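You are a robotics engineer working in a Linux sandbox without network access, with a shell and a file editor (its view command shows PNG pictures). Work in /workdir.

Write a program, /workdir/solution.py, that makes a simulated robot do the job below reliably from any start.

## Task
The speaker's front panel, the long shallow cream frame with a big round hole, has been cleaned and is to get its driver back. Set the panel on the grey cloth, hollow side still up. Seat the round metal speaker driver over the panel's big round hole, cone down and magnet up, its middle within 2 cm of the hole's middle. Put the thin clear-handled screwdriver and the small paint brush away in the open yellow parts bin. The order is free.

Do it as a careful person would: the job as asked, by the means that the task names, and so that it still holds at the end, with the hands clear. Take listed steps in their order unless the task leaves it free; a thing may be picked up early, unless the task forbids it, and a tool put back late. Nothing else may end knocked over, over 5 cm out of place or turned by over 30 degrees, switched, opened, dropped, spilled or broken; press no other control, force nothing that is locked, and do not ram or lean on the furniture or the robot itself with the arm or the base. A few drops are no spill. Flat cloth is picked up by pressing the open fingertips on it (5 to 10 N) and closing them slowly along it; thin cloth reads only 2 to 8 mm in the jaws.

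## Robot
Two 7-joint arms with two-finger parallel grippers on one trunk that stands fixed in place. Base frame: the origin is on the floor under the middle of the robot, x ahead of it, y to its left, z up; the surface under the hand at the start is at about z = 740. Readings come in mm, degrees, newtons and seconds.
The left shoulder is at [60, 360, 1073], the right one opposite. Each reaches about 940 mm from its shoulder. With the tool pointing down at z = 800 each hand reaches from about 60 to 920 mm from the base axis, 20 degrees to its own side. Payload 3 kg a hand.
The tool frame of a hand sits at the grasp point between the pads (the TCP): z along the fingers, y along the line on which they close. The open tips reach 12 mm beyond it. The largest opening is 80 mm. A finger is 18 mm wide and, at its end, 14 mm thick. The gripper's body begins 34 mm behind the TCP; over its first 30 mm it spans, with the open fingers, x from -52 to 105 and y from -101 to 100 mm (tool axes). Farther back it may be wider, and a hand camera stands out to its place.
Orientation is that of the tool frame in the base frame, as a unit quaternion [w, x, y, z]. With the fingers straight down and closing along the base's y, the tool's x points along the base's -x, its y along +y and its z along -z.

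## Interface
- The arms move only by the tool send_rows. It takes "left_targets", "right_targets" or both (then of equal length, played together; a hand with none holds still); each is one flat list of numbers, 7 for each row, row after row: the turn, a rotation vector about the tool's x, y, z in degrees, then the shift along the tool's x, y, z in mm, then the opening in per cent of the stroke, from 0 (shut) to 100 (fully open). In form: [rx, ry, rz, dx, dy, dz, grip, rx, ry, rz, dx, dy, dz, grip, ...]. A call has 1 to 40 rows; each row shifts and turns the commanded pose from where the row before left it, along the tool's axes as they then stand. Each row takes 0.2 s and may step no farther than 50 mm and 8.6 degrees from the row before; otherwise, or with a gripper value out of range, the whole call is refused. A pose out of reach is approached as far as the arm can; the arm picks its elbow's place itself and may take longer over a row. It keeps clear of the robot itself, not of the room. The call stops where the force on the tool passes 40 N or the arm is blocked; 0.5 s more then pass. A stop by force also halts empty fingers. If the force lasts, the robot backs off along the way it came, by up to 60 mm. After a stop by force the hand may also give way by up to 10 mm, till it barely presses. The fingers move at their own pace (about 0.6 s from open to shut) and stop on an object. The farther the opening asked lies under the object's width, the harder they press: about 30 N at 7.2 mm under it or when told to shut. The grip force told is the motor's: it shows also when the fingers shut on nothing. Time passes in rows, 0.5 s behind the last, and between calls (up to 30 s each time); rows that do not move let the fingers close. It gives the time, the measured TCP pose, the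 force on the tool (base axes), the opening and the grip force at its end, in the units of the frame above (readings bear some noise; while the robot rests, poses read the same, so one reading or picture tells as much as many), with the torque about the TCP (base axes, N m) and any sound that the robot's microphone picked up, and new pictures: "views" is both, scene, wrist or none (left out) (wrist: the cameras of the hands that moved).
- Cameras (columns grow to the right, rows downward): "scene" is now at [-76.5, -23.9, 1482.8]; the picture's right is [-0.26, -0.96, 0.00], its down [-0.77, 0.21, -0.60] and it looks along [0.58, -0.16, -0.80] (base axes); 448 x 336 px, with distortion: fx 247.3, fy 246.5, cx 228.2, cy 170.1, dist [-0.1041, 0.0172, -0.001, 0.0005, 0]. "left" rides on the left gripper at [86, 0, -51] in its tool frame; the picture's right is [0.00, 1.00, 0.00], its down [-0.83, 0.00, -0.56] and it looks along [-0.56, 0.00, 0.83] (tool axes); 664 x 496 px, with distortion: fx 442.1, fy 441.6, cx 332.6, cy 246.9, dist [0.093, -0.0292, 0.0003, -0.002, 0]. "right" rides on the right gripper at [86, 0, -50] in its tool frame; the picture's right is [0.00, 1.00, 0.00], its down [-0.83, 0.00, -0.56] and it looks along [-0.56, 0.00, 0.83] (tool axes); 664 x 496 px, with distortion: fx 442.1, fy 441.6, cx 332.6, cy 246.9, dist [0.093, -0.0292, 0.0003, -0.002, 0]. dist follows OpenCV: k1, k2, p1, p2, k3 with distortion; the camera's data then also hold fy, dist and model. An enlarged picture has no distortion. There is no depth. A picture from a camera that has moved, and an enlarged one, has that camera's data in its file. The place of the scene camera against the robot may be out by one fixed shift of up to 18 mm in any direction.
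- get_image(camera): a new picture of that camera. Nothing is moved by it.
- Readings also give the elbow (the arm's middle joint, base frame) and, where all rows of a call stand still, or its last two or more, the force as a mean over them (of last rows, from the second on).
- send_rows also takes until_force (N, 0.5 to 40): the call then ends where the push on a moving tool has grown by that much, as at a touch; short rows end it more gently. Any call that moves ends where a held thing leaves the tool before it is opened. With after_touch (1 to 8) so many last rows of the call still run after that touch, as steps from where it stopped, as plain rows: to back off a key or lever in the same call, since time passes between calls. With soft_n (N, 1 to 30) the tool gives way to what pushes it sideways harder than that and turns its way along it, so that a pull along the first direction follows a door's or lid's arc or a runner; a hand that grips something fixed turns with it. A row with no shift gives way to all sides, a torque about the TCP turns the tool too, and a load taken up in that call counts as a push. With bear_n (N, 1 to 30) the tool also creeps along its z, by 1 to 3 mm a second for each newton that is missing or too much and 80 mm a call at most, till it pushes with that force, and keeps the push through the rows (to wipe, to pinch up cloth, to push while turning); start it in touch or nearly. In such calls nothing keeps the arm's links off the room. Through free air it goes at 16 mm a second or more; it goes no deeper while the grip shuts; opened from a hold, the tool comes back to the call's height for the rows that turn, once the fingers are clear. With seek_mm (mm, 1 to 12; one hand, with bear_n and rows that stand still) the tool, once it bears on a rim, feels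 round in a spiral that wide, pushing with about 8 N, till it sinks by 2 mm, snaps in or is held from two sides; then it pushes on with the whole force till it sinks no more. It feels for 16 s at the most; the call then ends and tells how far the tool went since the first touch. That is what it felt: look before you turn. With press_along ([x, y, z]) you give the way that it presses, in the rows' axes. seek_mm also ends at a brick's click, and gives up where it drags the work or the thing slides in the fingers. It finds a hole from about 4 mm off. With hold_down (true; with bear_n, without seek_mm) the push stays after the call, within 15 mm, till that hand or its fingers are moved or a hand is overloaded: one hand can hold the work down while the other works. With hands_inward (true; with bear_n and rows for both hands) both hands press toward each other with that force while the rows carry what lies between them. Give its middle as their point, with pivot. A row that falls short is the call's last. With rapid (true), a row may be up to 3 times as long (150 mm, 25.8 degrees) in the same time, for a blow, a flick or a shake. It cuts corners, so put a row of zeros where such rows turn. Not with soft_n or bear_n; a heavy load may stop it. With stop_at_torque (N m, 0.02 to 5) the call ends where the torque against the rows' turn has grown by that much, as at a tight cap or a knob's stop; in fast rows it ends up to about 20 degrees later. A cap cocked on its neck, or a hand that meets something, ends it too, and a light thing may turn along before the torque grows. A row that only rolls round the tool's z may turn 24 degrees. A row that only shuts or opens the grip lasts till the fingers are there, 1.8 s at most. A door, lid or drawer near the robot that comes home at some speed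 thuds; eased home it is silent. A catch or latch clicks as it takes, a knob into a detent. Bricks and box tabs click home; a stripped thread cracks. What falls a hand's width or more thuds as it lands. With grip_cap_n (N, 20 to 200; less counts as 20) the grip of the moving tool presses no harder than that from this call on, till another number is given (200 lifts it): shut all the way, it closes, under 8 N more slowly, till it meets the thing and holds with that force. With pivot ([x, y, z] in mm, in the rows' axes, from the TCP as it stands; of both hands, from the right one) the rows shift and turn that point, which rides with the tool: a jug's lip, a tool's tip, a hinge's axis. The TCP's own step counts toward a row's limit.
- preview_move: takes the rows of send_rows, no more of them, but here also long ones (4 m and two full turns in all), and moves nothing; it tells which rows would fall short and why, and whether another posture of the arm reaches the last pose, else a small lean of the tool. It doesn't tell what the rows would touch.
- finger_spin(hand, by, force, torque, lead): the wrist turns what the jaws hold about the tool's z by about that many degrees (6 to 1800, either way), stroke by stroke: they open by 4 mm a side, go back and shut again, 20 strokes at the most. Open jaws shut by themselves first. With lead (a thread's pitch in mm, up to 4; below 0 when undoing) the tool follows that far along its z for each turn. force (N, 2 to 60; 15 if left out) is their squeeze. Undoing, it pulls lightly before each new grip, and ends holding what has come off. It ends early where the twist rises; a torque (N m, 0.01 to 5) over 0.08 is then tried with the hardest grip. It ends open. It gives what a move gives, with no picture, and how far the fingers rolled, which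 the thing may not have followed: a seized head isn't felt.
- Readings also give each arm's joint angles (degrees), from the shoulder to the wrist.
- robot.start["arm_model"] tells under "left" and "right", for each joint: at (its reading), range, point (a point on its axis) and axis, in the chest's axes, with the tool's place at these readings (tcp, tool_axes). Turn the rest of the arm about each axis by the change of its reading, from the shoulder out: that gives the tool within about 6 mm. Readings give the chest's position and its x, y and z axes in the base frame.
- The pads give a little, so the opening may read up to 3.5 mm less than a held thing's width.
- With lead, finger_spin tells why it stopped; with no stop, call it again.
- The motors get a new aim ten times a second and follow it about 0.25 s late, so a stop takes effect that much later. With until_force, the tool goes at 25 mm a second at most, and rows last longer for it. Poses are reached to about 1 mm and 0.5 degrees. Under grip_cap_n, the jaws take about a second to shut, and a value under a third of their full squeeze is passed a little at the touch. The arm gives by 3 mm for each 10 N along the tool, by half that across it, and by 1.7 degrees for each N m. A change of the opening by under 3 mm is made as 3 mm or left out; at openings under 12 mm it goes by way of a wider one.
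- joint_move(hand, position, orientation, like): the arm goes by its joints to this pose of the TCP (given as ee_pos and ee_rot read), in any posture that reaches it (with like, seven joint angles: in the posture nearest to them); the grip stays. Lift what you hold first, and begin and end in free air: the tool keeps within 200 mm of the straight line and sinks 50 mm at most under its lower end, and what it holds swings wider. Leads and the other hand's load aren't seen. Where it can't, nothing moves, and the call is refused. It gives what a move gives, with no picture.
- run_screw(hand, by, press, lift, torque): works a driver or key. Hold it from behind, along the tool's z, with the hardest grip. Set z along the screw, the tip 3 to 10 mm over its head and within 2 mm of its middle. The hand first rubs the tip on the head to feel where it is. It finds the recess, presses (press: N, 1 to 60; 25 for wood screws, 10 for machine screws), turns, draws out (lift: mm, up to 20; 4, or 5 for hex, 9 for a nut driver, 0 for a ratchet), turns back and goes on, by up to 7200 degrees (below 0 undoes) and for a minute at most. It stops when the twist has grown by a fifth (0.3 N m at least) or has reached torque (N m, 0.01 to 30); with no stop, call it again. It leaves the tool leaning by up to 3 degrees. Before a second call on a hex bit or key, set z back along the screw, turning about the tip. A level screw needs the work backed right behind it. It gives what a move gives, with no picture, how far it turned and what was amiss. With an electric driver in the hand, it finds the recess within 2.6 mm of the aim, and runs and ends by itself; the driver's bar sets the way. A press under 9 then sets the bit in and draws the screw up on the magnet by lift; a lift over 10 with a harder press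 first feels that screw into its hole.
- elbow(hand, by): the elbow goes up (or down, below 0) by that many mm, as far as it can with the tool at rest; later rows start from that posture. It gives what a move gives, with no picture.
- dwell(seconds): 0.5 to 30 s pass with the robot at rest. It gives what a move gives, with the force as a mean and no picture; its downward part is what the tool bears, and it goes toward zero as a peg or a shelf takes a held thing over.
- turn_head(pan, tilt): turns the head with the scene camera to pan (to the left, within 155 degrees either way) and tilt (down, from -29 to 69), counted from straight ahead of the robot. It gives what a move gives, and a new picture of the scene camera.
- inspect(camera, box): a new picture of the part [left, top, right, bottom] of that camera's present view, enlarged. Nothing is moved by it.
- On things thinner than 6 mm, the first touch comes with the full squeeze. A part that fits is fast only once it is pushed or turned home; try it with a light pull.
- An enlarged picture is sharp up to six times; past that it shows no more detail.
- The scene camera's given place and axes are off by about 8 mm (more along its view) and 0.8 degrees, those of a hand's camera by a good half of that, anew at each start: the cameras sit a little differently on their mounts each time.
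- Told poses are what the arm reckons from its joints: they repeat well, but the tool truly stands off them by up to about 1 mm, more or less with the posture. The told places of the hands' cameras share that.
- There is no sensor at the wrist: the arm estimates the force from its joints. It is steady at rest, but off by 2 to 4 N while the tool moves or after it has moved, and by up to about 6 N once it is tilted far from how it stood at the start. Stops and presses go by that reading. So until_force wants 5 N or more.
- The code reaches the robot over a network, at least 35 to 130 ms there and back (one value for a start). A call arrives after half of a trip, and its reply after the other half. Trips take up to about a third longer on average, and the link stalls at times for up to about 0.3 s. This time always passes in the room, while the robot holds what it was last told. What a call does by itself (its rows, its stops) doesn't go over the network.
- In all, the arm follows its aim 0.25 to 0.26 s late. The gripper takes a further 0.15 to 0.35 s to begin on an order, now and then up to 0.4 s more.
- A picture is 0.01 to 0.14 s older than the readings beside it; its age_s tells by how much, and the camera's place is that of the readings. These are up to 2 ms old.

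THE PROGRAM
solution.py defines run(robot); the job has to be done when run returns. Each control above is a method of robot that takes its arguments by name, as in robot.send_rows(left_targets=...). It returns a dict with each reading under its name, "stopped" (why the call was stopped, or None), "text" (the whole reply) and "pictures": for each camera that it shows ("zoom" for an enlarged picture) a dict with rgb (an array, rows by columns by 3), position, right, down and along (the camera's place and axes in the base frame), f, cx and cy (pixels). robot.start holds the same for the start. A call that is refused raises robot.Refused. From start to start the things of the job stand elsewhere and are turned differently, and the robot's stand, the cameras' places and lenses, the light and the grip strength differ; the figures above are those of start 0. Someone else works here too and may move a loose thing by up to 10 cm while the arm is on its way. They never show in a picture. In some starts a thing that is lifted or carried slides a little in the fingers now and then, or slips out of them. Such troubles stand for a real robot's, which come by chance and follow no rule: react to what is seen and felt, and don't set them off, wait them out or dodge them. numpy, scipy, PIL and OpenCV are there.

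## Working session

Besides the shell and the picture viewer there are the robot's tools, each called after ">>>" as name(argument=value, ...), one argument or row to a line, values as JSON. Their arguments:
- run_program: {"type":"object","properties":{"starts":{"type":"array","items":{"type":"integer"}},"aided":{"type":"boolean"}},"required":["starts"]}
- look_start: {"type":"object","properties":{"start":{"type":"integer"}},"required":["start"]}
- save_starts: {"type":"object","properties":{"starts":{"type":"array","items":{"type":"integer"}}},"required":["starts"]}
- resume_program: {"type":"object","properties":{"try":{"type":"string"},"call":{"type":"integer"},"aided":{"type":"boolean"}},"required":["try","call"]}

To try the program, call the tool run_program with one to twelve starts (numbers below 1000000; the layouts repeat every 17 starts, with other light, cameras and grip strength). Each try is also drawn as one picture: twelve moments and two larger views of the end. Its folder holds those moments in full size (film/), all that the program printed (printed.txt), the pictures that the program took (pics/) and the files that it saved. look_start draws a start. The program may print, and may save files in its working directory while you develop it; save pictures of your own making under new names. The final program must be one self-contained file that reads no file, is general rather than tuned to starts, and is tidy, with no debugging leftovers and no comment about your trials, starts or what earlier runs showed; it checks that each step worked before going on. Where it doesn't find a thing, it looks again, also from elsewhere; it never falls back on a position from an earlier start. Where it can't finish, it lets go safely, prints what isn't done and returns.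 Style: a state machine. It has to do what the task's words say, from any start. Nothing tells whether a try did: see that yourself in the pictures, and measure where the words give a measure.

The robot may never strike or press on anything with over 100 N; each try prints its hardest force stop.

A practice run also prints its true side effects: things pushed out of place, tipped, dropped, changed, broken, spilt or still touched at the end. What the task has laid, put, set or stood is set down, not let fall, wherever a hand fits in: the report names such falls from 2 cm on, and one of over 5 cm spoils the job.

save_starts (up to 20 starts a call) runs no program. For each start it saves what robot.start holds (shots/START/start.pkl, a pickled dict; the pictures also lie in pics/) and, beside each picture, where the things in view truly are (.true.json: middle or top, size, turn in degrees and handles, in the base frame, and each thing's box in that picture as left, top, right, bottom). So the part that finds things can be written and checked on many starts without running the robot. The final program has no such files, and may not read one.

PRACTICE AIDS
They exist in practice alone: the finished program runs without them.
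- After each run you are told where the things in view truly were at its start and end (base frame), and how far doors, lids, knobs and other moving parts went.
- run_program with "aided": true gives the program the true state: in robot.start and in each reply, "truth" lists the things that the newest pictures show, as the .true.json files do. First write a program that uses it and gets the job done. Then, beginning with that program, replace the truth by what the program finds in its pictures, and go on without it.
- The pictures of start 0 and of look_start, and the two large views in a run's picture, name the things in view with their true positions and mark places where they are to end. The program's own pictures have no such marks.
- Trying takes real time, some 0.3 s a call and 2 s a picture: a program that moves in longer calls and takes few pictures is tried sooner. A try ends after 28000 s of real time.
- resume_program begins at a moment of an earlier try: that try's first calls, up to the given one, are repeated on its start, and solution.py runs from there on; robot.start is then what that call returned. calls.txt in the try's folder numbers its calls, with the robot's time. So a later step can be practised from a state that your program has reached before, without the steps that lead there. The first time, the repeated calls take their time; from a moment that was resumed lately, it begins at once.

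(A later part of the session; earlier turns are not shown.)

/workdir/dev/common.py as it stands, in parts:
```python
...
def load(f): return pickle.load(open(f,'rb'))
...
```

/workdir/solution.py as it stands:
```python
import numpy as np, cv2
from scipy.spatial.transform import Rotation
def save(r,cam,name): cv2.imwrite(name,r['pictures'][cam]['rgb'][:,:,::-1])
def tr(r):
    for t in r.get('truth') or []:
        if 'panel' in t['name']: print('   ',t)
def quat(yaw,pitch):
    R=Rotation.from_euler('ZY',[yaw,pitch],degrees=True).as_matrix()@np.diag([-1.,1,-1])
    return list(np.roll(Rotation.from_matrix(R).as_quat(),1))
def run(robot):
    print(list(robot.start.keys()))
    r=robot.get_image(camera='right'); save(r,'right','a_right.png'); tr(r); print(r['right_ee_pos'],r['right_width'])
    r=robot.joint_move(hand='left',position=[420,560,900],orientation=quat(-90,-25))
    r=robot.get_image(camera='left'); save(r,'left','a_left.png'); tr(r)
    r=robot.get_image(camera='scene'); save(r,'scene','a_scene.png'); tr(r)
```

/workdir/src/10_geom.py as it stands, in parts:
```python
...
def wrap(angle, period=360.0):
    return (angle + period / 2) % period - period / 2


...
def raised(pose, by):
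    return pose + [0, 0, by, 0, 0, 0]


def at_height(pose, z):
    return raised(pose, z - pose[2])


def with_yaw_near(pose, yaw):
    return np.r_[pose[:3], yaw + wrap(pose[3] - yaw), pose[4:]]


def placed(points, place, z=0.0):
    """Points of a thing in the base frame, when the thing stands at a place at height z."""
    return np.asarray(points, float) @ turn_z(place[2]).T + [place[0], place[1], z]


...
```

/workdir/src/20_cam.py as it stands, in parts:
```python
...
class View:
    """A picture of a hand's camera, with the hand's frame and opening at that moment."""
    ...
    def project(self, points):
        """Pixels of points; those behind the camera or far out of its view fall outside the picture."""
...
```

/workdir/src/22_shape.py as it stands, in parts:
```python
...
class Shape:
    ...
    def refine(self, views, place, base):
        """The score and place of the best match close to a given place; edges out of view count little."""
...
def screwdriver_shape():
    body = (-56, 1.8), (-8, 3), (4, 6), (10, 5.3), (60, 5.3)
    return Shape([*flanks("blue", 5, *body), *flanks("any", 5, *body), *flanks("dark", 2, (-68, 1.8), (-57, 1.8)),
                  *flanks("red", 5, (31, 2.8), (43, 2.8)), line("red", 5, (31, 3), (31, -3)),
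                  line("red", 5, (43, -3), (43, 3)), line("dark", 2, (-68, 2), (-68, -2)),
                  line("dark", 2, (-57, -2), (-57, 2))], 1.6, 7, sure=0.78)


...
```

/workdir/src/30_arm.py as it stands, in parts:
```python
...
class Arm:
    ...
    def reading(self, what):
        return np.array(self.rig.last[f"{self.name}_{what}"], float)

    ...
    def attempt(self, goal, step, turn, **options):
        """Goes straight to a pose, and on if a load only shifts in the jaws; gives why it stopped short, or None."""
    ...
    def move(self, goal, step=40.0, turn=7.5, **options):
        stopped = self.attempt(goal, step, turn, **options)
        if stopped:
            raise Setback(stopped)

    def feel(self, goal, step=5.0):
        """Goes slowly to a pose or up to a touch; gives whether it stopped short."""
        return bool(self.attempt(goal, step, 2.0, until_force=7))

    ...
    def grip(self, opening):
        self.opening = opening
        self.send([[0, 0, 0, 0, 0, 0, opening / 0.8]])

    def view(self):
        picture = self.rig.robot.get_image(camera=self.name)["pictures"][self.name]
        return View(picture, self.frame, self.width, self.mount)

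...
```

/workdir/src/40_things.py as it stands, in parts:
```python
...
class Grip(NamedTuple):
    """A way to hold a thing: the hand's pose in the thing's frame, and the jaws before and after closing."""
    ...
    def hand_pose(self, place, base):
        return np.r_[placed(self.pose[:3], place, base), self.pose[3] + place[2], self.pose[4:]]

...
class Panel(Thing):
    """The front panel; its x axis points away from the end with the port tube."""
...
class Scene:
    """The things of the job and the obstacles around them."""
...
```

```bash
cd /workdir && cat > dev/exp_panel.py <<'E'

def run(robot):
    scene=Scene(); rig=Rig(robot,scene); arm=rig.arms[1]
    def truth():
        for cam in ('right','scene'):
            r=robot.get_image(camera=cam)
            for t in r['truth']:
                if t['name']=='speaker front panel': return t
    def show(tag):
        t=truth(); print('  ',tag,'c',t['centre'],'yaw',t['yaw'],'tilt',t.get('tilt'),'foot',t.get('foot_top_z'),'tcp z %.1f'%arm.pose[2],'w',arm.width,'gf',arm.reading('grip_force'),'Fz',arm.reading('force')[2],flush=True)
    T=Panel.TUBE
    tests=[('tube47',[*T,47,-90,0,0],56,0),('tube47+8',[*T,47,-82,0,0],56,0),('tube38+8',[*T,38,-82,0,0],56,0),
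           ('ringwall',[8,-50.5,14.5,0,0,0],44,0),('inner',[8,0,14,-90,0,0],30,80)]
    for name,pose,opening,shut in tests:
        t=truth(); place=np.r_[t['centre'][:2],t['yaw']+90]
        g=Grip(np.array(pose,float),opening,0,0); h=g.hand_pose(place,740)
        if name=='ringwall' and abs(wrap(h[3]))>90: g=Grip(np.array([8,-50.5,14.5,180,0,0.]),opening,0,0); h=g.hand_pose(place,740)
        h=with_yaw_near(h,0)
        print(name,h.round()); arm.opening=opening
        arm.move(at_height(arm.pose,1000)); arm.move(at_height(h,1000)); arm.move(raised(h,60)); 
        if arm.feel(h): print('  touched',arm.pose)
        arm.grip(shut); show('gripped')
        arm.move(raised(h,130),step=12); show('lifted')
        far=raised(h,130)+[60,150,0,60,0,0]
        arm.move(far,step=25,turn=5); show('moved')
        arm.move(raised(h,130),step=25,turn=5); show('back')
        robot.dwell(seconds=10); show('waited')
        arm.move(raised(h,50),step=12)
        arm.feel(raised(h,-5)); show('down')
        arm.grip(opening); arm.feel(raised(arm.pose,80)); show('left')
E
cat src/*.py dev/exp_panel.py > solution.py
```

```text
(no output)
```

>>> run_program(
  starts=[6],
  aided=true,
)

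```text
start 6: the program crashed; ended at 6 s after 6 calls; force stops 0; side effects: none; picture: runs/014_start6/film.png
truly, at the start (base frame, mm): speaker front panel middle [337.0, -409.0, 773.0], turned 84.0 degrees; grey cleaning cloth middle [366.0, 91.0, 742.0], its own corners [[247.0, 238.0, 743.0], [238.0, -42.0, 741.0], [479.0, -53.0, 743.0], [487.0, 228.0, 743.0]], 100% lying open; speaker driver middle [359.0, -239.0, 764.0], turned 7.0 degrees; front panel driver seat top [329.0, -408.0, 752.0], turned 84.0 degrees; clear tester screwdriver middle [392.0, -103.0, 745.0], turned 140.0 degrees; yellow parts bin middle [648.0, 146.0, 802.0], turned 97.0 degrees; small paint brush middle [715.0, 357.0, 745.0], turned 114.0 degrees; memory stick cap middle [530.0, -276.0, 746.0], turned -41.0 degrees; yellow charger board middle [530.0, -365.0, 751.0], turned -153.0 degrees; black memory stick middle [545.0, -260.0, 746.0], turned -41.0 degrees; tan tone board middle [576.0, -345.0, 748.0], turned -137.0 degrees; yellow speaker cabinet middle [694.0, -168.0, 797.0], turned -84.0 degrees; maroon cover plate middle [585.0, -420.0, 746.0], turned -180.0 degrees; brown amplifier board middle [654.0, -362.0, 746.0], turned -122.0 degrees; small volume board middle [537.0, -465.0, 748.0], turned -177.0 degrees; driver screw middle [474.0, -108.0, 742.0], turned 103.0 degrees
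truly, at the end (base frame, mm): speaker front panel middle [337.0, -409.0, 773.0], turned 84.0 degrees; grey cleaning cloth middle [366.0, 91.0, 742.0], its own corners [[247.0, 238.0, 743.0], [238.0, -42.0, 741.0], [479.0, -53.0, 743.0], [487.0, 228.0, 743.0]], 100% lying open; speaker driver middle [359.0, -239.0, 764.0], turned 7.0 degrees; front panel driver seat top [329.0, -408.0, 752.0], turned 84.0 degrees; clear tester screwdriver middle [392.0, -103.0, 745.0], turned 140.0 degrees; yellow parts bin middle [648.0, 146.0, 802.0], turned 97.0 degrees; small paint brush middle [715.0, 357.0, 745.0], turned 114.0 degrees; driver screw middle [474.0, -108.0, 742.0], turned 103.0 degrees; driver screw middle [491.0, -94.0, 742.0], turned 48.0 degrees; driver screw middle [491.0, -79.0, 742.0], turned 173.0 degrees; driver screw middle [471.0, -76.0, 742.0], turned -77.0 degrees; yellow speaker cabinet middle [694.0, -168.0, 797.0], turned -84.0 degrees; black memory stick middle [545.0, -260.0, 746.0], turned -41.0 degrees; memory stick cap middle [530.0, -276.0, 746.0], turned -41.0 degrees; tan tone board middle [576.0, -345.0, 748.0], turned -137.0 degrees; yellow charger board middle [530.0, -365.0, 751.0], turned -153.0 degrees
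tube47 [ 433. -405.  787.   84.    0.    0.]
Traceback (most recent call last):
  File "solution.py", line 1250, in run
    arm.move(at_height(arm.pose,1000)); arm.move(at_height(h,1000)); arm.move(raised(h,60));
                                        ~~~~~~~~^^^^^^^^^^^^^^^^^^^
  File "solution.py", line 581, in move
    raise Setback(stopped)
<run_path>.Setback: the arm fell short
```

```bash
cd /workdir && head -12 runs/012_start6/log.txt | cut -c1-170; sed -i 's/arm.move(at_height(arm.pose,1000)); arm.move(at_height(h,1000)); arm.move(raised(h,60));/rig.use(arm); w=rig.way(arm,[raised(h,200),h]); rig.go(arm,w); h=w.poses[1]; arm.move(raised(h,60))/' dev/exp_panel.py; cat src/*.py dev/exp_panel.py > solution.py; cat runs/014_start6/calls.txt
```

```text
== SURVEY  t=0
      l move (400 600 1130 0 0 0) e=(1.4 -1.1 0.8) w=80.0 F=(-2 0 -1) q=(-6 -28 -25 135 -12 71 -24) dq=1 
      l feel (400 600 1130 0 0 0) e=(-0.8 0.4 -0.1) w=80.0 F=(-1 0 -1) q=(-6 -28 -26 136 -12 71 -24) dq=0 
      r move (580 -181 1119 30 5 0) e=(0.6 -0.1 0.9) w=80.0 F=(-2 0 -1) q=(10 2 10 108 -1 75 -10) dq=0 
      r feel (580 -181 1119 30 5 0) e=(-0.9 -0.4 -0.6) w=80.0 F=(-1 1 -1) q=(10 1 10 109 -1 75 -10) dq=0 
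      r move (462 -380 1090 0 34 0) e=(0.0 -0.0 0.6) w=80.0 F=(-1 1 -0) q=(-1 -4 -1 118 -1 100 -2) dq=0 
      r move (416 -120 1051 0 20 0) e=(0.2 0.7 -1.1) w=80.0 F=(-1 0 0) q=(13 -9 16 129 12 78 24) dq=0 
      r feel (416 -120 1051 0 20 0) e=(0.0 -1.2 -0.1) w=80.0 F=(-1 1 0) q=(13 -9 16 130 12 77 24) dq=0 
      r move (460 -327 1004 90 0 0) e=(-0.2 0.7 0.1) w=80.0 F=(-1 1 1) q=(14 -20 -9 151 -4 50 -82) dq=1 
      r move (581 -265 1047 175 15 0) e=(0.7 -1.6 0.2) w=80.0 F=(-1 1 0) q=(25 -8 -14 136 -9 38 -157) dq=1 
      r feel (581 -265 1047 175 15 0) e=(-0.3 0.5 -0.1) w=80.0 F=(0 1 0) q=(25 -8 -13 136 -10 38 -156) dq=1 
      r move (416 -206 1008 -50 -5 0) e=(-0.3 -0.5 -1.1) w=80.0 F=(-0 0 -0) q=(6 -25 19 154 4 48 71) dq=2 
1 0.1 s get_image
2 1.4 s send_rows
3 3.9 s send_rows
4 4.7 s send_rows
5 5.4 s send_rows
6 6.2 s send_rows
```

>>> run_program(
  starts=[6],
  aided=true,
)

```text
start 6: the program crashed; ended at 3 s after 3 calls; force stops 0; side effects: none; picture: runs/015_start6/film.png
truly, at the start (base frame, mm): speaker front panel middle [337.0, -409.0, 773.0], turned 84.0 degrees; grey cleaning cloth middle [366.0, 91.0, 742.0], its own corners [[247.0, 238.0, 743.0], [238.0, -42.0, 741.0], [479.0, -53.0, 743.0], [487.0, 228.0, 743.0]], 100% lying open; speaker driver middle [359.0, -239.0, 764.0], turned 7.0 degrees; front panel driver seat top [329.0, -408.0, 752.0], turned 84.0 degrees; clear tester screwdriver middle [392.0, -103.0, 745.0], turned 140.0 degrees; yellow parts bin middle [648.0, 146.0, 802.0], turned 97.0 degrees; small paint brush middle [715.0, 357.0, 745.0], turned 114.0 degrees; memory stick cap middle [530.0, -276.0, 746.0], turned -41.0 degrees; yellow charger board middle [530.0, -365.0, 751.0], turned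 -153.0 degrees; black memory stick middle [545.0, -260.0, 746.0], turned -41.0 degrees; tan tone board middle [576.0, -345.0, 748.0], turned -137.0 degrees; yellow speaker cabinet middle [694.0, -168.0, 797.0], turned -84.0 degrees; maroon cover plate middle [585.0, -420.0, 746.0], turned -180.0 degrees; brown amplifier board middle [654.0, -362.0, 746.0], turned -122.0 degrees; small volume board middle [537.0, -465.0, 748.0], turned -177.0 degrees; driver screw middle [474.0, -108.0, 742.0], turned 103.0 degrees
truly, at the end (base frame, mm): speaker front panel middle [337.0, -409.0, 773.0], turned 84.0 degrees; grey cleaning cloth middle [366.0, 91.0, 742.0], its own corners [[247.0, 238.0, 743.0], [238.0, -42.0, 741.0], [479.0, -53.0, 743.0], [487.0, 228.0, 743.0]], 100% lying open; speaker driver middle [359.0, -239.0, 764.0], turned 7.0 degrees; front panel driver seat top [329.0, -408.0, 752.0], turned 84.0 degrees; clear tester screwdriver middle [392.0, -103.0, 745.0], turned 140.0 degrees; yellow parts bin middle [648.0, 146.0, 802.0], turned 97.0 degrees; small paint brush middle [715.0, 357.0, 745.0], turned 114.0 degrees; dusty relay board middle [510.0, -581.0, 753.0], turned -30.0 degrees; copper wire loop middle [527.0, -507.0, 742.0], turned -90.0 degrees; grey wire tangle middle [593.0, -585.0, 747.0], turned -159.0 degrees; small volume board middle [537.0, -465.0, 748.0], turned -177.0 degrees; brown board chip middle [572.0, -526.0, 741.0], turned -30.0 degrees; tall subwoofer bass knob middle [627.0, 569.0, 945.0], turned to 0.0 degrees (shut 0.0, open 270.0)
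truly, parts that move: tall subwoofer bass knob turns from 0 (shut) to 270 (open) degrees: 0 at the start, 0 to 0 on the way, 0 at the end
tube47 [ 433. -405.  787.   84.    0.    0.]
Traceback (most recent call last):
  File "solution.py", line 1250, in run
    rig.use(arm); w=rig.way(arm,[raised(h,200),h]); rig.go(arm,w); h=w.poses[1]; arm.move(raised(h,60))
                                                    ~~~~~~^^^^^^^
  File "solution.py", line 913, in go
    raise Setback(f"the {arm.name} arm has no way there")
<run_path>.Setback: the left arm has no way there
```

```bash
cd /workdir && sed -i 's/arm=rig.arms\[1\]/arm=rig.arms[0]/' dev/exp_panel.py; cat src/*.py dev/exp_panel.py > solution.py
```

```text
(no output)
```

>>> run_program(
  starts=[6],
  aided=true,
)

```text
start 6: the program crashed; ended at 96 s after 54 calls; force stops 0; side effects: none; picture: runs/016_start6/film.png
truly, at the start (base frame, mm): speaker front panel middle [337.0, -409.0, 773.0], turned 84.0 degrees; grey cleaning cloth middle [366.0, 91.0, 742.0], its own corners [[247.0, 238.0, 743.0], [238.0, -42.0, 741.0], [479.0, -53.0, 743.0], [487.0, 228.0, 743.0]], 100% lying open; speaker driver middle [359.0, -239.0, 764.0], turned 7.0 degrees; front panel driver seat top [329.0, -408.0, 752.0], turned 84.0 degrees; clear tester screwdriver middle [392.0, -103.0, 745.0], turned 140.0 degrees; yellow parts bin middle [648.0, 146.0, 802.0], turned 97.0 degrees; small paint brush middle [715.0, 357.0, 745.0], turned 114.0 degrees; memory stick cap middle [530.0, -276.0, 746.0], turned -41.0 degrees; yellow charger board middle [530.0, -365.0, 751.0], turned -153.0 degrees; black memory stick middle [545.0, -260.0, 746.0], turned -41.0 degrees; tan tone board middle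 [576.0, -345.0, 748.0], turned -137.0 degrees; yellow speaker cabinet middle [694.0, -168.0, 797.0], turned -84.0 degrees; maroon cover plate middle [585.0, -420.0, 746.0], turned -180.0 degrees; brown amplifier board middle [654.0, -362.0, 746.0], turned -122.0 degrees; small volume board middle [537.0, -465.0, 748.0], turned -177.0 degrees; driver screw middle [474.0, -108.0, 742.0], turned 103.0 degrees
truly, at the end (base frame, mm): speaker front panel middle [340.0, -407.0, 773.0], turned 83.0 degrees; grey cleaning cloth middle [366.0, 91.0, 742.0], its own corners [[247.0, 238.0, 743.0], [238.0, -42.0, 741.0], [479.0, -53.0, 743.0], [487.0, 228.0, 743.0]], 100% lying open; speaker driver middle [359.0, -239.0, 764.0], turned 7.0 degrees; front panel driver seat top [332.0, -406.0, 752.0], turned 83.0 degrees; clear tester screwdriver middle [392.0, -103.0, 745.0], turned 140.0 degrees; yellow parts bin middle [648.0, 146.0, 802.0], turned 97.0 degrees; small paint brush middle [715.0, 357.0, 745.0], turned 114.0 degrees; yellow charger board middle [530.0, -365.0, 751.0], turned -153.0 degrees; small volume board middle [537.0, -465.0, 748.0], turned -177.0 degrees; maroon cover plate middle [585.0, -420.0, 746.0], turned -180.0 degrees; tan tone board middle [576.0, -345.0, 748.0], turned -137.0 degrees; memory stick cap middle [530.0, -276.0, 746.0], turned -41.0 degrees; dusty relay board middle [510.0, -581.0, 753.0], turned -30.0 degrees; black memory stick middle [545.0, -260.0, 746.0], turned -41.0 degrees; brown amplifier board middle [654.0, -362.0, 746.0], turned -122.0 degrees; tall subwoofer bass knob middle [627.0, 569.0, 945.0], turned to 0.0 degrees (shut 0.0, open 270.0)
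truly, parts that move: tall subwoofer bass knob turns from 0 (shut) to 270 (open) degrees: 0 at the start, 0 to 0 on the way, 0 at the end; multimeter range dial turns from 0 (shut) to 338 (open) degrees: 0 at the start, 0 to 0 on the way, 0 at the end
tube47 [ 433. -405.  787.   84.    0.    0.]
   gripped c [336.0, -409.0, 773.0] yaw 84.0 tilt 0 foot [740.0, 806.0] tcp z 787.3 w 24.4 gf 34.0 Fz 0.5
   lifted c [336.0, -408.0, 902.0] yaw 84.0 tilt 0 foot [869.0, 935.0] tcp z 916.8 w 24.4 gf 34.0 Fz -2.2
   moved c [448.0, -340.0, 902.0] yaw 144.0 tilt 0 foot [869.0, 935.0] tcp z 916.4 w 24.4 gf 34.2 Fz -0.9
   back c [337.0, -410.0, 903.0] yaw 84.0 tilt 0 foot [869.0, 936.0] tcp z 916.9 w 24.4 gf 33.7 Fz -0.2
   waited c [337.0, -410.0, 903.0] yaw 84.0 tilt 0 foot [869.0, 936.0] tcp z 916.9 w 24.4 gf 33.7 Fz -0.2
   down c [337.0, -409.0, 773.0] yaw 84.0 tilt 0 foot [740.0, 806.0] tcp z 787.1 w 24.4 gf 33.9 Fz -0.1
   left c [338.0, -409.0, 773.0] yaw 84.0 tilt 0 foot [740.0, 806.0] tcp z 866.8 w 56.4 gf 0.0 Fz -2.4
tube47+8 [ 434. -405.  787.   92.    0.    0.]
   gripped c [338.0, -409.0, 773.0] yaw 84.0 tilt 0 foot [740.0, 806.0] tcp z 786.2 w 24.1 gf 34.1 Fz 0.4
   lifted c [338.0, -410.0, 904.0] yaw 84.0 tilt 0 foot [870.0, 937.0] tcp z 916.8 w 24.1 gf 33.8 Fz -1.4
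   moved c [450.0, -341.0, 904.0] yaw 144.0 tilt 0 foot [871.0, 937.0] tcp z 917.1 w 24.1 gf 34.1 Fz -2.2
   back c [338.0, -410.0, 905.0] yaw 84.0 tilt 0 foot [871.0, 939.0] tcp z 917.5 w 24.1 gf 34.1 Fz -1.3
   waited c [338.0, -410.0, 904.0] yaw 84.0 tilt 0 foot [871.0, 938.0] tcp z 917.5 w 24.1 gf 34.1 Fz -1.3
   down c [339.0, -408.0, 773.0] yaw 83.0 tilt 0 foot [740.0, 806.0] tcp z 785.7 w 24.1 gf 33.8 Fz -1.4
   left c [339.0, -408.0, 773.0] yaw 83.0 tilt 0 foot [740.0, 806.0] tcp z 866.0 w 56.1 gf 0.2 Fz -1.2
tube38+8 [ 435. -406.  778.   91.    0.    0.]
   gripped c [338.0, -408.0, 773.0] yaw 83.0 tilt 0 foot [740.0, 806.0] tcp z 777.0 w 24.1 gf 34.3 Fz -0.3
Traceback (most recent call last):
  File "solution.py", line 1253, in run
    arm.move(raised(h,130),step=12); show('lifted')
    ~~~~~~~~^^^^^^^^^^^^^^^^^^^^^^^
  File "solution.py", line 579, in move
    stopped = self.attempt(goal, step, turn, **options)
  File "solution.py", line 573, in attempt
    raise Setback("it has slipped out of the fingers")
<run_path>.Setback: it has slipped out of the fingers
```

```bash
cd /workdir && cat > dev/exp_panel.py <<'E'

def run(robot):
    scene=Scene(); rig=Rig(robot,scene); arm=rig.arms[0]
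    out=open('exp.txt','w')
    def truth():
        for cam in ('right','scene'):
            r=robot.get_image(camera=cam)
            for t in r['truth']:
                if t['name']=='speaker front panel': return t
    def show(tag):
        t=truth(); print('  ',tag,'c',t['centre'],'yaw',t['yaw'],'tilt',t.get('tilt'),'foot %.0f'%(t['foot_top_z'][0]-arm.pose[2]+g.pose[2]),'w',arm.width,'gf',arm.reading('grip_force'),flush=True,file=out)
    T=Panel.TUBE
    tests=[('tube47',[*T,47,-90,0,0],56,0),('tube47+8',[*T,47,-82,0,0],56,0),('tube38+8',[*T,38,-82,0,0],56,0)]*3+[
           ('ringwall',[8,-50.5,14.5,0,0,0],44,0),('inner',[8,0,14,-90,0,0],30,80)]
    for name,pose,opening,shut in tests:
      try:
        t=truth(); place=np.r_[t['centre'][:2],t['yaw']+90]
        g=Grip(np.array(pose,float),opening,0,0); h=g.hand_pose(place,740)
        if abs(wrap(h[3]))>100: g.pose[3]+=180; h=g.hand_pose(place,740)
        h=with_yaw_near(h,0)
        print(name,h.round(),file=out); arm.opening=opening
        rig.use(arm); w=rig.way(arm,[raised(h,200),h]); rig.go(arm,w); h=w.poses[1]; arm.move(raised(h,60))
        if arm.feel(h): print('  touched',arm.pose,file=out)
        arm.grip(shut); w0=arm.width
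        arm.move(raised(h,130),step=12); show(f'{w0} lifted')
        far=raised(h,130)+[60,150,0,-40*np.sign(h[3]),0,0]
        arm.move(far,step=25,turn=5)
        arm.move(raised(h,130),step=25,turn=5); show('back')
        arm.feel(raised(h,-5))
        if arm.pose[2]>h[2]+3:
            show('down'); arm.attempt(raised(h,-5),3,2,until_force=18); show('pressed')
        arm.grip(opening); arm.feel(raised(arm.pose,80))
      except Setback as e:
        print('  !!',e,arm.pose[2]-h[2],file=out); arm.grip(opening); arm.feel(raised(arm.pose,80))
E
cat src/*.py dev/exp_panel.py > solution.py
```

```text
(no output)
```

>>> run_program(
  starts=[6,2],
  aided=true,
)

```text
start 6: the program ran to its end; ended at 240 s after 136 calls; force stops 0; side effects: speaker front panel was let fall 3 cm into its place; picture: runs/017_start6/film.png
truly, at the start (base frame, mm): speaker front panel middle [337.0, -409.0, 773.0], turned 84.0 degrees; grey cleaning cloth middle [366.0, 91.0, 742.0], its own corners [[247.0, 238.0, 743.0], [238.0, -42.0, 741.0], [479.0, -53.0, 743.0], [487.0, 228.0, 743.0]], 100% lying open; speaker driver middle [359.0, -239.0, 764.0], turned 7.0 degrees; front panel driver seat top [329.0, -408.0, 752.0], turned 84.0 degrees; clear tester screwdriver middle [392.0, -103.0, 745.0], turned 140.0 degrees; yellow parts bin middle [648.0, 146.0, 802.0], turned 97.0 degrees; small paint brush middle [715.0, 357.0, 745.0], turned 114.0 degrees; memory stick cap middle [530.0, -276.0, 746.0], turned -41.0 degrees; yellow charger board middle [530.0, -365.0, 751.0], turned -153.0 degrees; black memory stick middle [545.0, -260.0, 746.0], turned -41.0 degrees; tan tone board middle [576.0, -345.0, 748.0], turned -137.0 degrees; yellow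 speaker cabinet middle [694.0, -168.0, 797.0], turned -84.0 degrees; maroon cover plate middle [585.0, -420.0, 746.0], turned -180.0 degrees; brown amplifier board middle [654.0, -362.0, 746.0], turned -122.0 degrees; small volume board middle [537.0, -465.0, 748.0], turned -177.0 degrees; driver screw middle [474.0, -108.0, 742.0], turned 103.0 degrees
truly, at the end (base frame, mm): speaker front panel middle [350.0, -392.0, 773.0], turned 72.0 degrees; grey cleaning cloth middle [366.0, 91.0, 742.0], its own corners [[247.0, 238.0, 743.0], [238.0, -42.0, 741.0], [479.0, -53.0, 743.0], [487.0, 228.0, 743.0]], 100% lying open; speaker driver middle [359.0, -239.0, 764.0], turned 7.0 degrees; front panel driver seat top [343.0, -390.0, 752.0], turned 72.0 degrees; clear tester screwdriver middle [392.0, -103.0, 745.0], turned 140.0 degrees; yellow parts bin middle [648.0, 146.0, 802.0], turned 97.0 degrees; small paint brush middle [715.0, 357.0, 745.0], turned 114.0 degrees; tall subwoofer bass knob middle [627.0, 569.0, 945.0], turned to 0.0 degrees (shut 0.0, open 270.0); yellow charger board middle [530.0, -365.0, 751.0], turned -153.0 degrees; soldering iron plug middle [497.0, 671.0, 782.0], turned -138.0 degrees; small volume board middle [537.0, -465.0, 748.0], turned -177.0 degrees; maroon cover plate middle [585.0, -420.0, 746.0], turned -180.0 degrees; soldering iron middle [364.0, 578.0, 752.0], turned -120.0 degrees; memory stick cap middle [530.0, -276.0, 746.0], turned -41.0 degrees; tan tone board middle [576.0, -345.0, 748.0], turned -137.0 degrees; multimeter range dial middle [478.0, 464.0, 771.0], turned to 0.0 degrees (shut 0.0, open 338.0)
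truly, parts that move: tall subwoofer bass knob turns from 0 (shut) to 270 (open) degrees: 0 at the start, 0 to 0 on the way, 0 at the end; multimeter range dial turns from 0 (shut) to 338 (open) degrees: 0 at the start, 0 to 0 on the way, 0 at the end

start 2: the program ran to its end; ended at 107 s after 75 calls; force stops 2, the hardest at 53 N; side effects: none; picture: runs/017_start2/film.png
truly, at the start (base frame, mm): speaker front panel middle [375.0, -440.0, 773.0], turned -90.0 degrees; grey cleaning cloth middle [366.0, 41.0, 742.0], its own corners [[247.0, 188.0, 743.0], [238.0, -92.0, 741.0], [479.0, -103.0, 743.0], [487.0, 178.0, 743.0]], 100% lying open; speaker driver middle [353.0, -288.0, 764.0], turned 19.0 degrees; front panel driver seat top [383.0, -440.0, 752.0], turned -90.0 degrees; clear tester screwdriver middle [392.0, -153.0, 745.0], turned 140.0 degrees; yellow parts bin middle [647.0, 35.0, 802.0], turned -173.0 degrees; small paint brush middle [415.0, 231.0, 745.0], turned -3.0 degrees; yellow charger board middle [530.0, -415.0, 751.0], turned -153.0 degrees; small volume board middle [537.0, -515.0, 748.0], turned -177.0 degrees; maroon cover plate middle [585.0, -470.0, 746.0], turned -180.0 degrees; copper wire loop middle [527.0, -557.0, 742.0], turned -90.0 degrees; dusty relay board middle [510.0, -631.0, 753.0], turned -30.0 degrees; tan tone board middle [576.0, -395.0, 748.0], turned -137.0 degrees; brown board chip middle [572.0, -576.0, 741.0], turned -30.0 degrees; memory stick cap middle [530.0, -326.0, 746.0], turned -41.0 degrees; clear insulator plate middle [616.0, -581.0, 741.0], turned -43.0 degrees
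truly, at the end (base frame, mm): speaker front panel middle [374.0, -441.0, 773.0], turned -90.0 degrees; grey cleaning cloth middle [366.0, 41.0, 742.0], its own corners [[247.0, 188.0, 743.0], [238.0, -92.0, 741.0], [479.0, -103.0, 743.0], [487.0, 178.0, 743.0]], 100% lying open; speaker driver middle [353.0, -288.0, 764.0], turned 19.0 degrees; front panel driver seat top [382.0, -441.0, 752.0], turned -90.0 degrees; clear tester screwdriver middle [392.0, -153.0, 745.0], turned 140.0 degrees; yellow parts bin middle [647.0, 35.0, 802.0], turned -173.0 degrees; small paint brush middle [415.0, 231.0, 745.0], turned -3.0 degrees; yellow charger board middle [530.0, -415.0, 751.0], turned -153.0 degrees; small volume board middle [537.0, -515.0, 748.0], turned -177.0 degrees; memory stick cap middle [530.0, -326.0, 746.0], turned -41.0 degrees; copper wire loop middle [527.0, -557.0, 742.0], turned -90.0 degrees; tan tone board middle [576.0, -395.0, 748.0], turned -137.0 degrees; maroon cover plate middle [585.0, -470.0, 746.0], turned -180.0 degrees; black memory stick middle [545.0, -310.0, 746.0], turned -41.0 degrees; dusty relay board middle [510.0, -631.0, 753.0], turned -30.0 degrees; brown board chip middle [572.0, -576.0, 741.0], turned -30.0 degrees
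truly, parts that move: tall subwoofer bass knob turns from 0 (shut) to 270 (open) degrees: 0 at the start, 0 to 0 on the way, 0 at the end; multimeter range dial turns from 0 (shut) to 338 (open) degrees: 0 at the start, 0 to 0 on the way, 0 at the end
```

```bash
cd /workdir && cat runs/017_start6/exp.txt runs/017_start2/exp.txt
```

```text
tube47 [ 433. -405.  787.   84.    0.    0.]
  !! it has slipped out of the fingers 72.0
tube47+8 [ 440. -408.  787.   90.    0.    0.]
   24.1 lifted c [344.0, -407.0, 903.0] yaw 82.0 tilt 0 foot -1 w 24.1 gf 34.0
   back c [343.0, -406.0, 903.0] yaw 82.0 tilt 0 foot 0 w 24.1 gf 33.7
tube38+8 [ 439. -406.  778.   90.    0.    0.]
   24.1 lifted c [343.0, -407.0, 902.0] yaw 82.0 tilt 1 foot -2 w 24.1 gf 34.1
   back c [342.0, -405.0, 903.0] yaw 81.0 tilt 1 foot -2 w 24.1 gf 34.3
tube47 [ 440. -407.  787.   81.    0.    0.]
   24.4 lifted c [344.0, -406.0, 879.0] yaw 81.0 tilt 0 foot -24 w 23.8 gf 33.9
   back c [344.0, -407.0, 875.0] yaw 82.0 tilt 4 foot -32 w 23.8 gf 33.8
   down c [344.0, -409.0, 773.0] yaw 82.0 tilt 0 foot -24 w 23.8 gf 33.8
   pressed c [344.0, -409.0, 773.0] yaw 82.0 tilt 0 foot -24 w 23.8 gf 34.2
tube47+8 [ 440. -409.  787.   90.    0.    0.]
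   24.1 lifted c [344.0, -410.0, 904.0] yaw 82.0 tilt 0 foot -0 w 24.1 gf 34.1
   back c [343.0, -408.0, 904.0] yaw 81.0 tilt 0 foot -0 w 24.1 gf 33.9
tube38+8 [ 439. -409.  778.   90.    0.    0.]
   24.1 lifted c [343.0, -407.0, 873.0] yaw 81.0 tilt 0 foot -30 w 23.6 gf 34.3
   back c [344.0, -397.0, 873.0] yaw 75.0 tilt 2 foot -34 w 23.1 gf 33.7
   down c [344.0, -396.0, 773.0] yaw 74.0 tilt 0 foot -30 w 22.9 gf 33.6
   pressed c [344.0, -396.0, 773.0] yaw 74.0 tilt 0 foot -28 w 22.9 gf 34.3
tube47 [ 439. -411.  787.   73.    0.    0.]
   24.4 lifted c [344.0, -395.0, 903.0] yaw 73.0 tilt 0 foot -0 w 24.4 gf 34.1
   back c [344.0, -394.0, 903.0] yaw 73.0 tilt 0 foot -1 w 24.4 gf 34.2
tube47+8 [ 440. -409.  787.   82.    0.    0.]
   24.1 lifted c [344.0, -397.0, 904.0] yaw 74.0 tilt 0 foot 1 w 24.1 gf 34.1
   back c [345.0, -396.0, 904.0] yaw 73.0 tilt 0 foot 0 w 24.1 gf 34.2
tube38+8 [ 440. -411.  778.   81.    0.    0.]
  !! it has slipped out of the fingers 78.60000000000002
ringwall [ 358. -341.  754.  -18.    0.    0.]
  !! the right arm has no way there 182.39999999999998
inner [ 342. -390.  754.   72.    0.    0.]
  !! the right arm has no way there 262.4
tube47 [ 280. -454.  787.  -90.    0.    0.]
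  !! the right arm has no way there 331.4000000000001
tube47+8 [ 280. -454.  787.  -82.    0.    0.]
  !! the right arm has no way there 411.29999999999995
tube38+8 [ 280. -454.  778.  -82.    0.    0.]
  !! the right arm has no way there 500.4000000000001
tube47 [ 280. -454.  787.  -90.    0.    0.]
  !! the right arm has no way there 571.7
tube47+8 [ 280. -454.  787.  -82.    0.    0.]
  !! the right arm has no way there 651.2
tube38+8 [ 280. -454.  778.  -82.    0.    0.]
  !! the right arm has no way there 719.9000000000001
tube47 [ 280. -454.  787.  -90.    0.    0.]
  !! the right arm has no way there 712.0
tube47+8 [ 280. -454.  787.  -82.    0.    0.]
  !! the right arm has no way there 713.5
tube38+8 [ 280. -454.  778.  -82.    0.    0.]
  !! the right arm has no way there 723.5
ringwall [ 383. -490.  754.    0.    0.    0.]
   22.6 lifted c [373.0, -441.0, 903.0] yaw -90.0 tilt 0 foot -0 w 22.6 gf 24.2
   back c [374.0, -441.0, 903.0] yaw -91.0 tilt 0 foot -1 w 22.6 gf 23.8
inner [ 382. -441.  754.  -90.    0.    0.]
  touched [ 3.82100000e+02 -4.41100000e+02  7.71500000e+02 -9.01625408e+01
  3.23931411e-01 -1.62540782e-01]
   79.7 lifted c [374.0, -441.0, 773.0] yaw -90.0 tilt 0 foot -129 w 79.7 gf 0.2
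   back c [374.0, -441.0, 773.0] yaw -90.0 tilt 0 foot -130 w 79.7 gf 0.0
   down c [374.0, -441.0, 773.0] yaw -90.0 tilt 0 foot -18 w 79.7 gf 0.1
   pressed c [374.0, -441.0, 773.0] yaw -90.0 tilt 0 foot -14 w 79.7 gf 0.0
```

```bash
cd /workdir; for s in 0 1 2 4 5 6; do echo "-- $s $(grep -m1 '   bench' runs/012_start$s/log.txt | cut -c1-15)"; grep -A2 " grip 0 " runs/012_start$s/log.txt | grep -v "^--\|^==" | awk '/grip 0/{printf "%s/%s ",$5,$7} / move /{match($0,/w=[-0-9.]+/); printf "%s | ",substr($0,RSTART,RLENGTH)}'; echo; grep -B1 -A1 "40 N\|passed\|: the force on the tool pa" runs/012_start$s/log.txt | cut -c1-200 | head -8; done; grep -h STOP runs/012_*/log.txt | sed 's/.*STOP//' | cut -c1-60 | sed 's/row [0-9]*//' | sort | uniq -c
```

```text
-- 0    bench 739.8 
10.1/z=755.1 w=10.1 | 17.8/z=758.3 w=17.8 | 24.5/z=786.6 w=24.5 | 51.1/z=780.2 50.2/z=780.8 40.6/z=781.9 w=40.6 | 
-- 1    bench 739.1 
10.1/z=754.3 w=10.1 | 24.2/z=754.3 w=0.0 | 24.2/z=754.2 w=0.0 | 22.3/z=761.4 w=0.0 | 24.2/z=755.5 w=24.2 | 24.4/z=785.8 w=24.4 | 50.1/z=779.3 40.7/z=781.5 w=40.7 | 50.1/z=779.7 40.7/z=781.3 w=40.7 | 
-- 2    bench 739.8 
10.2/z=753.3 w=10.2 | 18.0/z=753.4 w=18.0 | 24.5/z=787.3 w=23.9 | 
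-- 4    bench 739.7 
10.3/z=754.0 w=10.3 | 18.1/z=753.4 w=17.8 | 24.4/z=786.7 w=24.4 | 40.5/z=780.9 w=40.5 | 
-- 5    bench 739.7 
10.4/z=754.2 w=10.4 | 17.9/z=755.5 w=17.9 | 24.4/z=786.6 w=24.4 | 49.6/z=780.7 40.6/z=780.9 w=40.6 | 
-- 6    bench 738.4 
10.2/z=754.4 w=10.2 | 17.8/z=754.3 w=17.8 | 24.4/z=786.1 w=24.0 | 24.4/z=785.6 w=24.4 | 51.0/z=780.3 40.6/z=780.6 w=40.6 | 
      1  stopped in  (left hand): the force
     27  stopped in  (left hand): the force 
      2  stopped in  (left hand): the held 
      2  stopped in  (left hand): the held t
     10  stopped in  (right hand): the force
```

```bash
cd /workdir && sed -n '29,82p' runs/012_start1/log.txt | cut -c1-175
```

```text
   plan left 31 -0 14 180 -6 0
== PICK screwdriver t=59
      l move (462 -29 883 -130 -6 0) e=(0.4 0.4 -0.3) w=25.5 F=(-1 1 -0) q=(26 19 17 125 0 36 -89) dq=3 
      l feel (462 -29 883 -130 -6 0) e=(0.4 0.5 -0.4) w=25.5 F=(-0 1 0) q=(25 19 18 126 1 36 -89) dq=0 
   v14 see screwdriver True 1.08 (442.3 -53.9 49.7) / 0.57 (395.9 2.1 358.3)
      l move (462 -30 883 -130 -6 0) e=(-0.1 -1.0 0.7) w=25.5 F=(-0 2 0) q=(26 19 17 125 0 37 -88) dq=0 
      l feel (462 -30 808 -130 -6 0) e=(-0.4 -0.6 -0.4) w=25.5 F=(-1 -0 0) q=(27 29 16 125 -3 28 -87) dq=0 
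   v15 see screwdriver True 1.07 (442.0 -54.4 49.7) / 0.53 (441.2 -51.2 228.5)
      l feel (462 -30 761 -130 -6 0) e=(0.4 0.4 0.2) w=25.5 F=(-0 2 -1) q=(29 35 13 123 -3 23 -87) dq=1 
      l feel (462 -30 748 -130 -6 0) e=(-0.2 0.5 5.4) w=25.5 F=(-1 1 -0) q=(29 36 13 122 -4 22 -87) dq=1 STOP stopped in row 6 (left hand): the force 
      l move (462 -30 754 -131 -6 -0) e=(0.3 0.2 0.0) w=25.5 F=(-0 1 -1) q=(29 36 13 123 -4 22 -87) dq=0 
      l grip 0 -> 10.1 f=30 z=754.3
== CARRY screwdriver t=96
      l move (462 -30 793 -131 -6 -0) e=(0.0 -0.5 -0.5) w=10.1 F=(-1 0 -2) q=(28 31 14 124 -3 26 -88) dq=0 
      l move (384 140 793 0 -6 0) e=(-0.3 -0.3 0.0) w=9.9 F=(-0 0 -2) q=(66 16 -23 158 25 4 19) dq=2 
      l feel (384 140 791 0 -6 0) e=(0.3 0.6 -0.3) w=9.9 F=(-0 0 -0) q=(63 16 -21 158 26 4 18) dq=0 
== PUT screwdriver t=104
      l feel (384 140 766 0 -6 0) e=(-0.7 -0.3 0.3) w=9.9 F=(-1 1 0) q=(54 20 -11 156 30 -0 14) dq=2 
      l feel (384 140 748 0 -6 0) e=(-0.0 -1.1 9.0) w=9.9 F=(-1 -1 1) q=(51 22 -8 155 30 -2 13) dq=2 STOP stopped in row 7 (left hand): the force 
      l grip 26 -> 25.8 f=0 z=756.9
      l feel (384 140 847 -0 -6 -0) e=(-0.5 -0.3 -0.2) w=26.0 F=(-1 1 -3) q=(87 3 -52 161 -5 13 40) dq=6 
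== CHECK screwdriver t=113
      l move (384 140 899 -0 -6 -0) e=(-0.2 0.5 0.3) w=79.6 F=(-0 1 -2) q=(84 -14 -54 159 -33 27 59) dq=16 
      l move (746 118 1156 -240 30 0) e=(-0.3 -0.1 -1.6) w=79.6 F=(-2 1 -1) q=(138 -62 -87 86 -55 65 -195) dq=3 
      l feel (746 118 1156 -240 30 0) e=(-0.3 -0.5 0.4) w=79.6 F=(0 1 -2) q=(138 -62 -87 86 -55 65 -195) dq=0 
   v16 see bin True 0.97 (752.5 101.5 36.1) / 0.73 (746.5 97.0 216.7)
   filled 0 False
== LOCATE screwdriver t=124
      l move (389 142 985 -180 30 0) e=(0.3 1.0 0.1) w=79.6 F=(0 -0 -2) q=(88 -43 -54 162 -80 51 -86) dq=4 
      l feel (389 142 985 -180 30 0) e=(0.4 -0.3 0.3) w=79.6 F=(-0 1 -0) q=(89 -43 -54 162 -80 50 -86) dq=0 
   v17 see screwdriver False 0.54 (533.5 177.3 269.0) / 0.53 (529.2 90.4 85.7)
      l move (405 118 985 60 18 0) e=(-0.0 0.0 -0.1) w=79.6 F=(-1 0 -1) q=(74 -20 -45 149 6 45 87) dq=1 
      l feel (405 118 985 60 18 0) e=(-0.4 0.0 0.3) w=79.6 F=(-0 0 1) q=(74 -20 -45 150 6 45 87) dq=0 
   v18 see screwdriver False 0.52 (528.1 89.6 86.0) / 0.50 (409.5 134.1 179.4)
      l move (212 -438 943 -60 -10 0) e=(26.2 84.1 3.5) w=79.6 F=(-1 1 -1) q=(40 52 53 80 -48 66 58) dq=71 
      l move (212 -438 943 -60 -10 0) e=(21.0 64.8 3.2) w=79.6 F=(0 1 -1) q=(34 74 81 74 -78 83 60) dq=30 
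      l move (212 -438 943 -60 -10 0) e=(20.9 64.8 3.2) w=79.6 F=(0 1 -1) q=(34 74 81 74 -78 83 60) dq=20 
      l move (212 -438 943 -60 -10 0) e=(20.9 64.7 3.2) w=79.6 F=(0 1 -1) q=(34 74 81 74 -78 83 60) dq=20 
   !! Setback the arm fell short
== RECOVER screwdriver t=146
== LOCATE screwdriver t=146
      l move (784 33 981 -120 30 0) e=(0.3 -1.5 0.5) w=79.6 F=(-2 -1 -1) q=(9 72 68 42 -91 98 -75) dq=2 
      l feel (784 33 981 -120 30 0) e=(0.0 0.5 0.6) w=79.6 F=(-1 -0 -2) q=(9 72 68 42 -90 98 -74) dq=0 
   v19 see screwdriver False 0.71 (846.3 161.3 484.7) / 0.68 (838.3 172.5 484.7)
   !! Setback the left arm has no way there
== RECOVER screwdriver t=152
== LOCATE screwdriver t=152
== SURVEY screwdriver t=152
   !! Setback the left arm has no way there
== RECOVER screwdriver t=152
== LOCATE screwdriver t=152
== SURVEY screwdriver t=152
   !! Setback the left arm has no way there
== RECOVER screwdriver t=152
```

```bash
cd /workdir && cat > dev/pv.py <<'E'
"""python dev/pv.py out cols run/vNN.pkl ... : montage of logged views"""
import sys,pickle,cv2,numpy as np
out,cols=sys.argv[1],int(sys.argv[2])
ims=[cv2.imdecode(pickle.load(open(f,'rb'))['jpg'],1) for f in sys.argv[3:]]
while len(ims)%cols: ims.append(ims[0]*0)
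cv2.imwrite(out,np.vstack([np.hstack(ims[i:i+cols]) for i in range(0,len(ims),cols)]))
E
python dev/pv.py /tmp/a.png 2 runs/012_start1/v15.pkl runs/012_start1/v17.pkl; cat dev/t_plan.py; sed -n 26,28p runs/012_start1/log.txt
```

```text
from common import *
np.set_printoptions(linewidth=220,suppress=True)
KEY={'screwdriver':'sd'}
def setup(s):
    class Rb:
        start=load(f'/workdir/shots/{s}/start.pkl')
        class Refused(Exception): pass
    job=Job(Rb); rig=job.rig; rig.last=dict(Rb.start)
    def put(arm,stance):
        pose,q=stance; R=axes_of(pose); arm.yaw=pose[3]
        rig.last[arm.name+'_ee_pos']=pose[:3]; rig.last[arm.name+'_ee_rot']=np.roll(Rotation.from_matrix(R).as_quat(),1); rig.last[arm.name+'_joint angles']=q
    def go(arm,way):
        if way is None: raise Setback('no way')
        put(arm,arm.trace(arm.stance,way.over+way.poses[:1])[1])
    rig.go=go; job.put_arm=put
    for arm in rig.arms:
        arm.view=lambda:None
        n=len(rig.sweep(arm))
        if n<len(SWEEP[arm.name]): print('sweep short',s,arm.name,n)
    V,P,T=scene(s); S=[v for n,v in V.items() if 'scan' in n]; sc=job.scene
    for t in sc.things: t.place=P[KEY.get(t.name,t.name)].copy(); t.base=740.; t.located=True
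    sc.survey(S,740.)
    return job
def simulate(job,verbose=True):
    sc=job.scene; rig=job.rig; out=[]
    for thing in sc.work:
      for rep in range(3):
        job.thing=thing; t=time.time()
        try: job.plan()
        except Setback as e: out.append(f'{thing.name[:3]} FAIL {e}'); break
        arm,g=job.arm,job.grip; w=job.approach(arm,g)
        if w is None: out.append(f'{thing.name[:3]} FAIL approach'); break
        job.put_arm(arm,w.stance); sc.avoid_all_but(thing)
        cr=sc.relief.crowding(w.poses[-1],np.vstack([PALM,fingertips(g.opening)]))
        L=job.best_landing(arm,g,thing.landings(sc,g),arm.stance); w2=rig.way(arm,L.poses,load=[thing.held(g)])
        out.append(f"{thing.name[:3]} {arm.name[0]} x{g.pose[0]:.0f},{g.pose[3:].astype(int).tolist()} c{cr:.1f}/{w.cost:.1f}/{L.cost:.1f} z{w2.over[0][2]-w.poses[-1][2]:.0f} sp{w2.poses[0][3]-w.poses[0][3]:.0f} {time.time()-t:.0f}s".replace(', ',','))
        job.put_arm(arm,w2.stance)
        if not L.touch: thing.base=None
        else: thing.place=L.place; thing.base=sc.support(thing,L.place)
        tg=thing.target(sc); sc.avoid_all_but()
        try: rig.look(tg,[])
        except Setback as e: out.append('LOOK FAIL')
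        if not (L.touch and isinstance(thing,Tool)): break
    return out
if __name__=='__main__':
    for s in map(int,sys.argv[1:] or range(17)):
        print(s,' | '.join(simulate(setup(s))),flush=True)
      l feel (438 59 1007 60 -5 0) e=(0.0 0.1 0.4) w=80.0 F=(-0 1 -2) q=(29 -6 11 135 -4 51 102) dq=1 
   bench 739.1 cloth(415 140 177) bin(752 102 36) screwdriver(442 -53 50) brush(776 315 207) panel(425 -340 0) driver(373 -182 -0)
== PLAN screwdriver t=59
```

View /tmp/a.png

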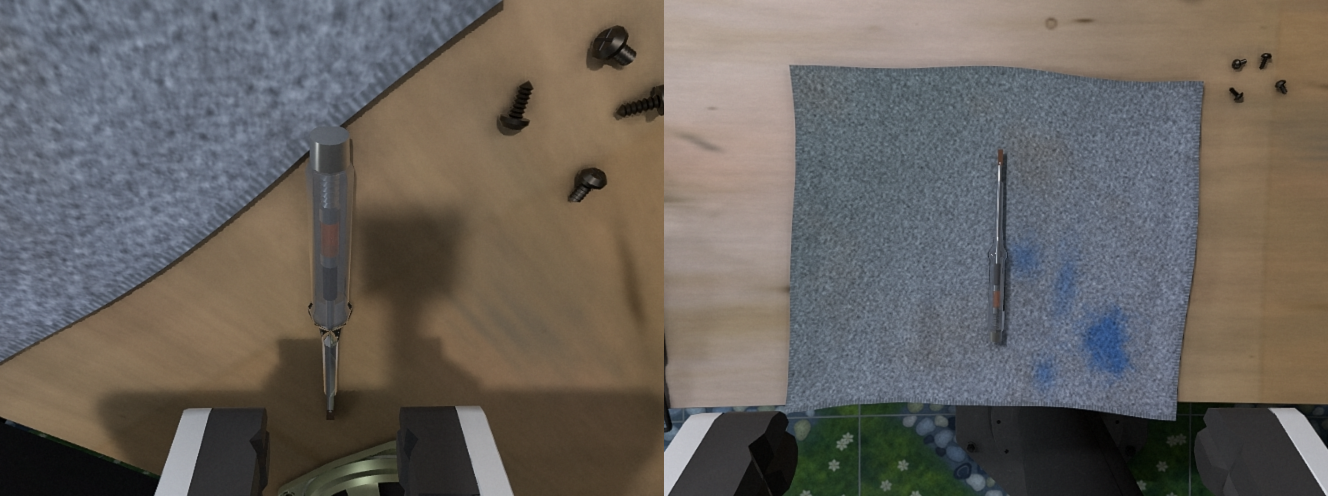

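```bash
cd /workdir && cat >> dev/common.py <<'E'
def rview(f):
    d=load(f); p=dict(d['pic']); p['rgb']=cv2.imdecode(d['jpg'],1)[:,:,::-1]
    return View(p,d['frame'],d['width'],d['mount'])
def ortho(view,place,z,hx,hy,k=4):
    g=np.stack(np.meshgrid(np.arange(-hx,hx,1/k),np.arange(hy,-hy,-1/k),[0.]),-1)[:,:,0]
    return cv2.remap(view.rgb,view.project(placed(g,place,z)),None,cv2.INTER_CUBIC)[:,:,::-1]
E
cd dev && python - <<'E'
from common import *
R='/workdir/runs/012_start1/'
sh=screwdriver_shape(); ims=[]
for f,pl,b in (('v14',(442.3,-53.9,49.7),739.1),('v17',(410,134,179.4),742.6),('v18',(410,134,179.4),742.6)):
    v=rview(R+f+'.pkl'); s,p=sh.refine([v],np.array(pl),b); print(f,s,p)
    ims.append(ortho(v,p,b+5,85,20,6))
for s in (3,9):
    V,P,T=scene(s); v=[v for n,v in V.items() if 'sd' in n]
    print([n for n in V]) if s==3 else 0
    if v: sc,p=sh.refine([v[0]],P['sd'],740); ims.append(ortho(v[0],p,745,85,20,6))
cv2.imwrite('/tmp/a.png',np.vstack(ims))
E
```

```text
v14 1.0809821458647 [442.3 -53.9  49.7]
v17 0.49021885939606485 [408.93333333 134.53333333 179.10790387]
v18 0.4983747728216673 [409.2        134.26666667 179.10790387]
['l_bin0', 'l_brush0', 'l_scan0', 'l_scan1', 'l_scan2', 'l_scan3', 'l_scan4', 'l_scan5', 'l_sd0', 'r_driver0', 'r_panel0', 'r_panel1', 'r_scan0', 'r_scan1', 'r_scan2', 'r_scan3', 'r_scan4', 'r_scan5']
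```

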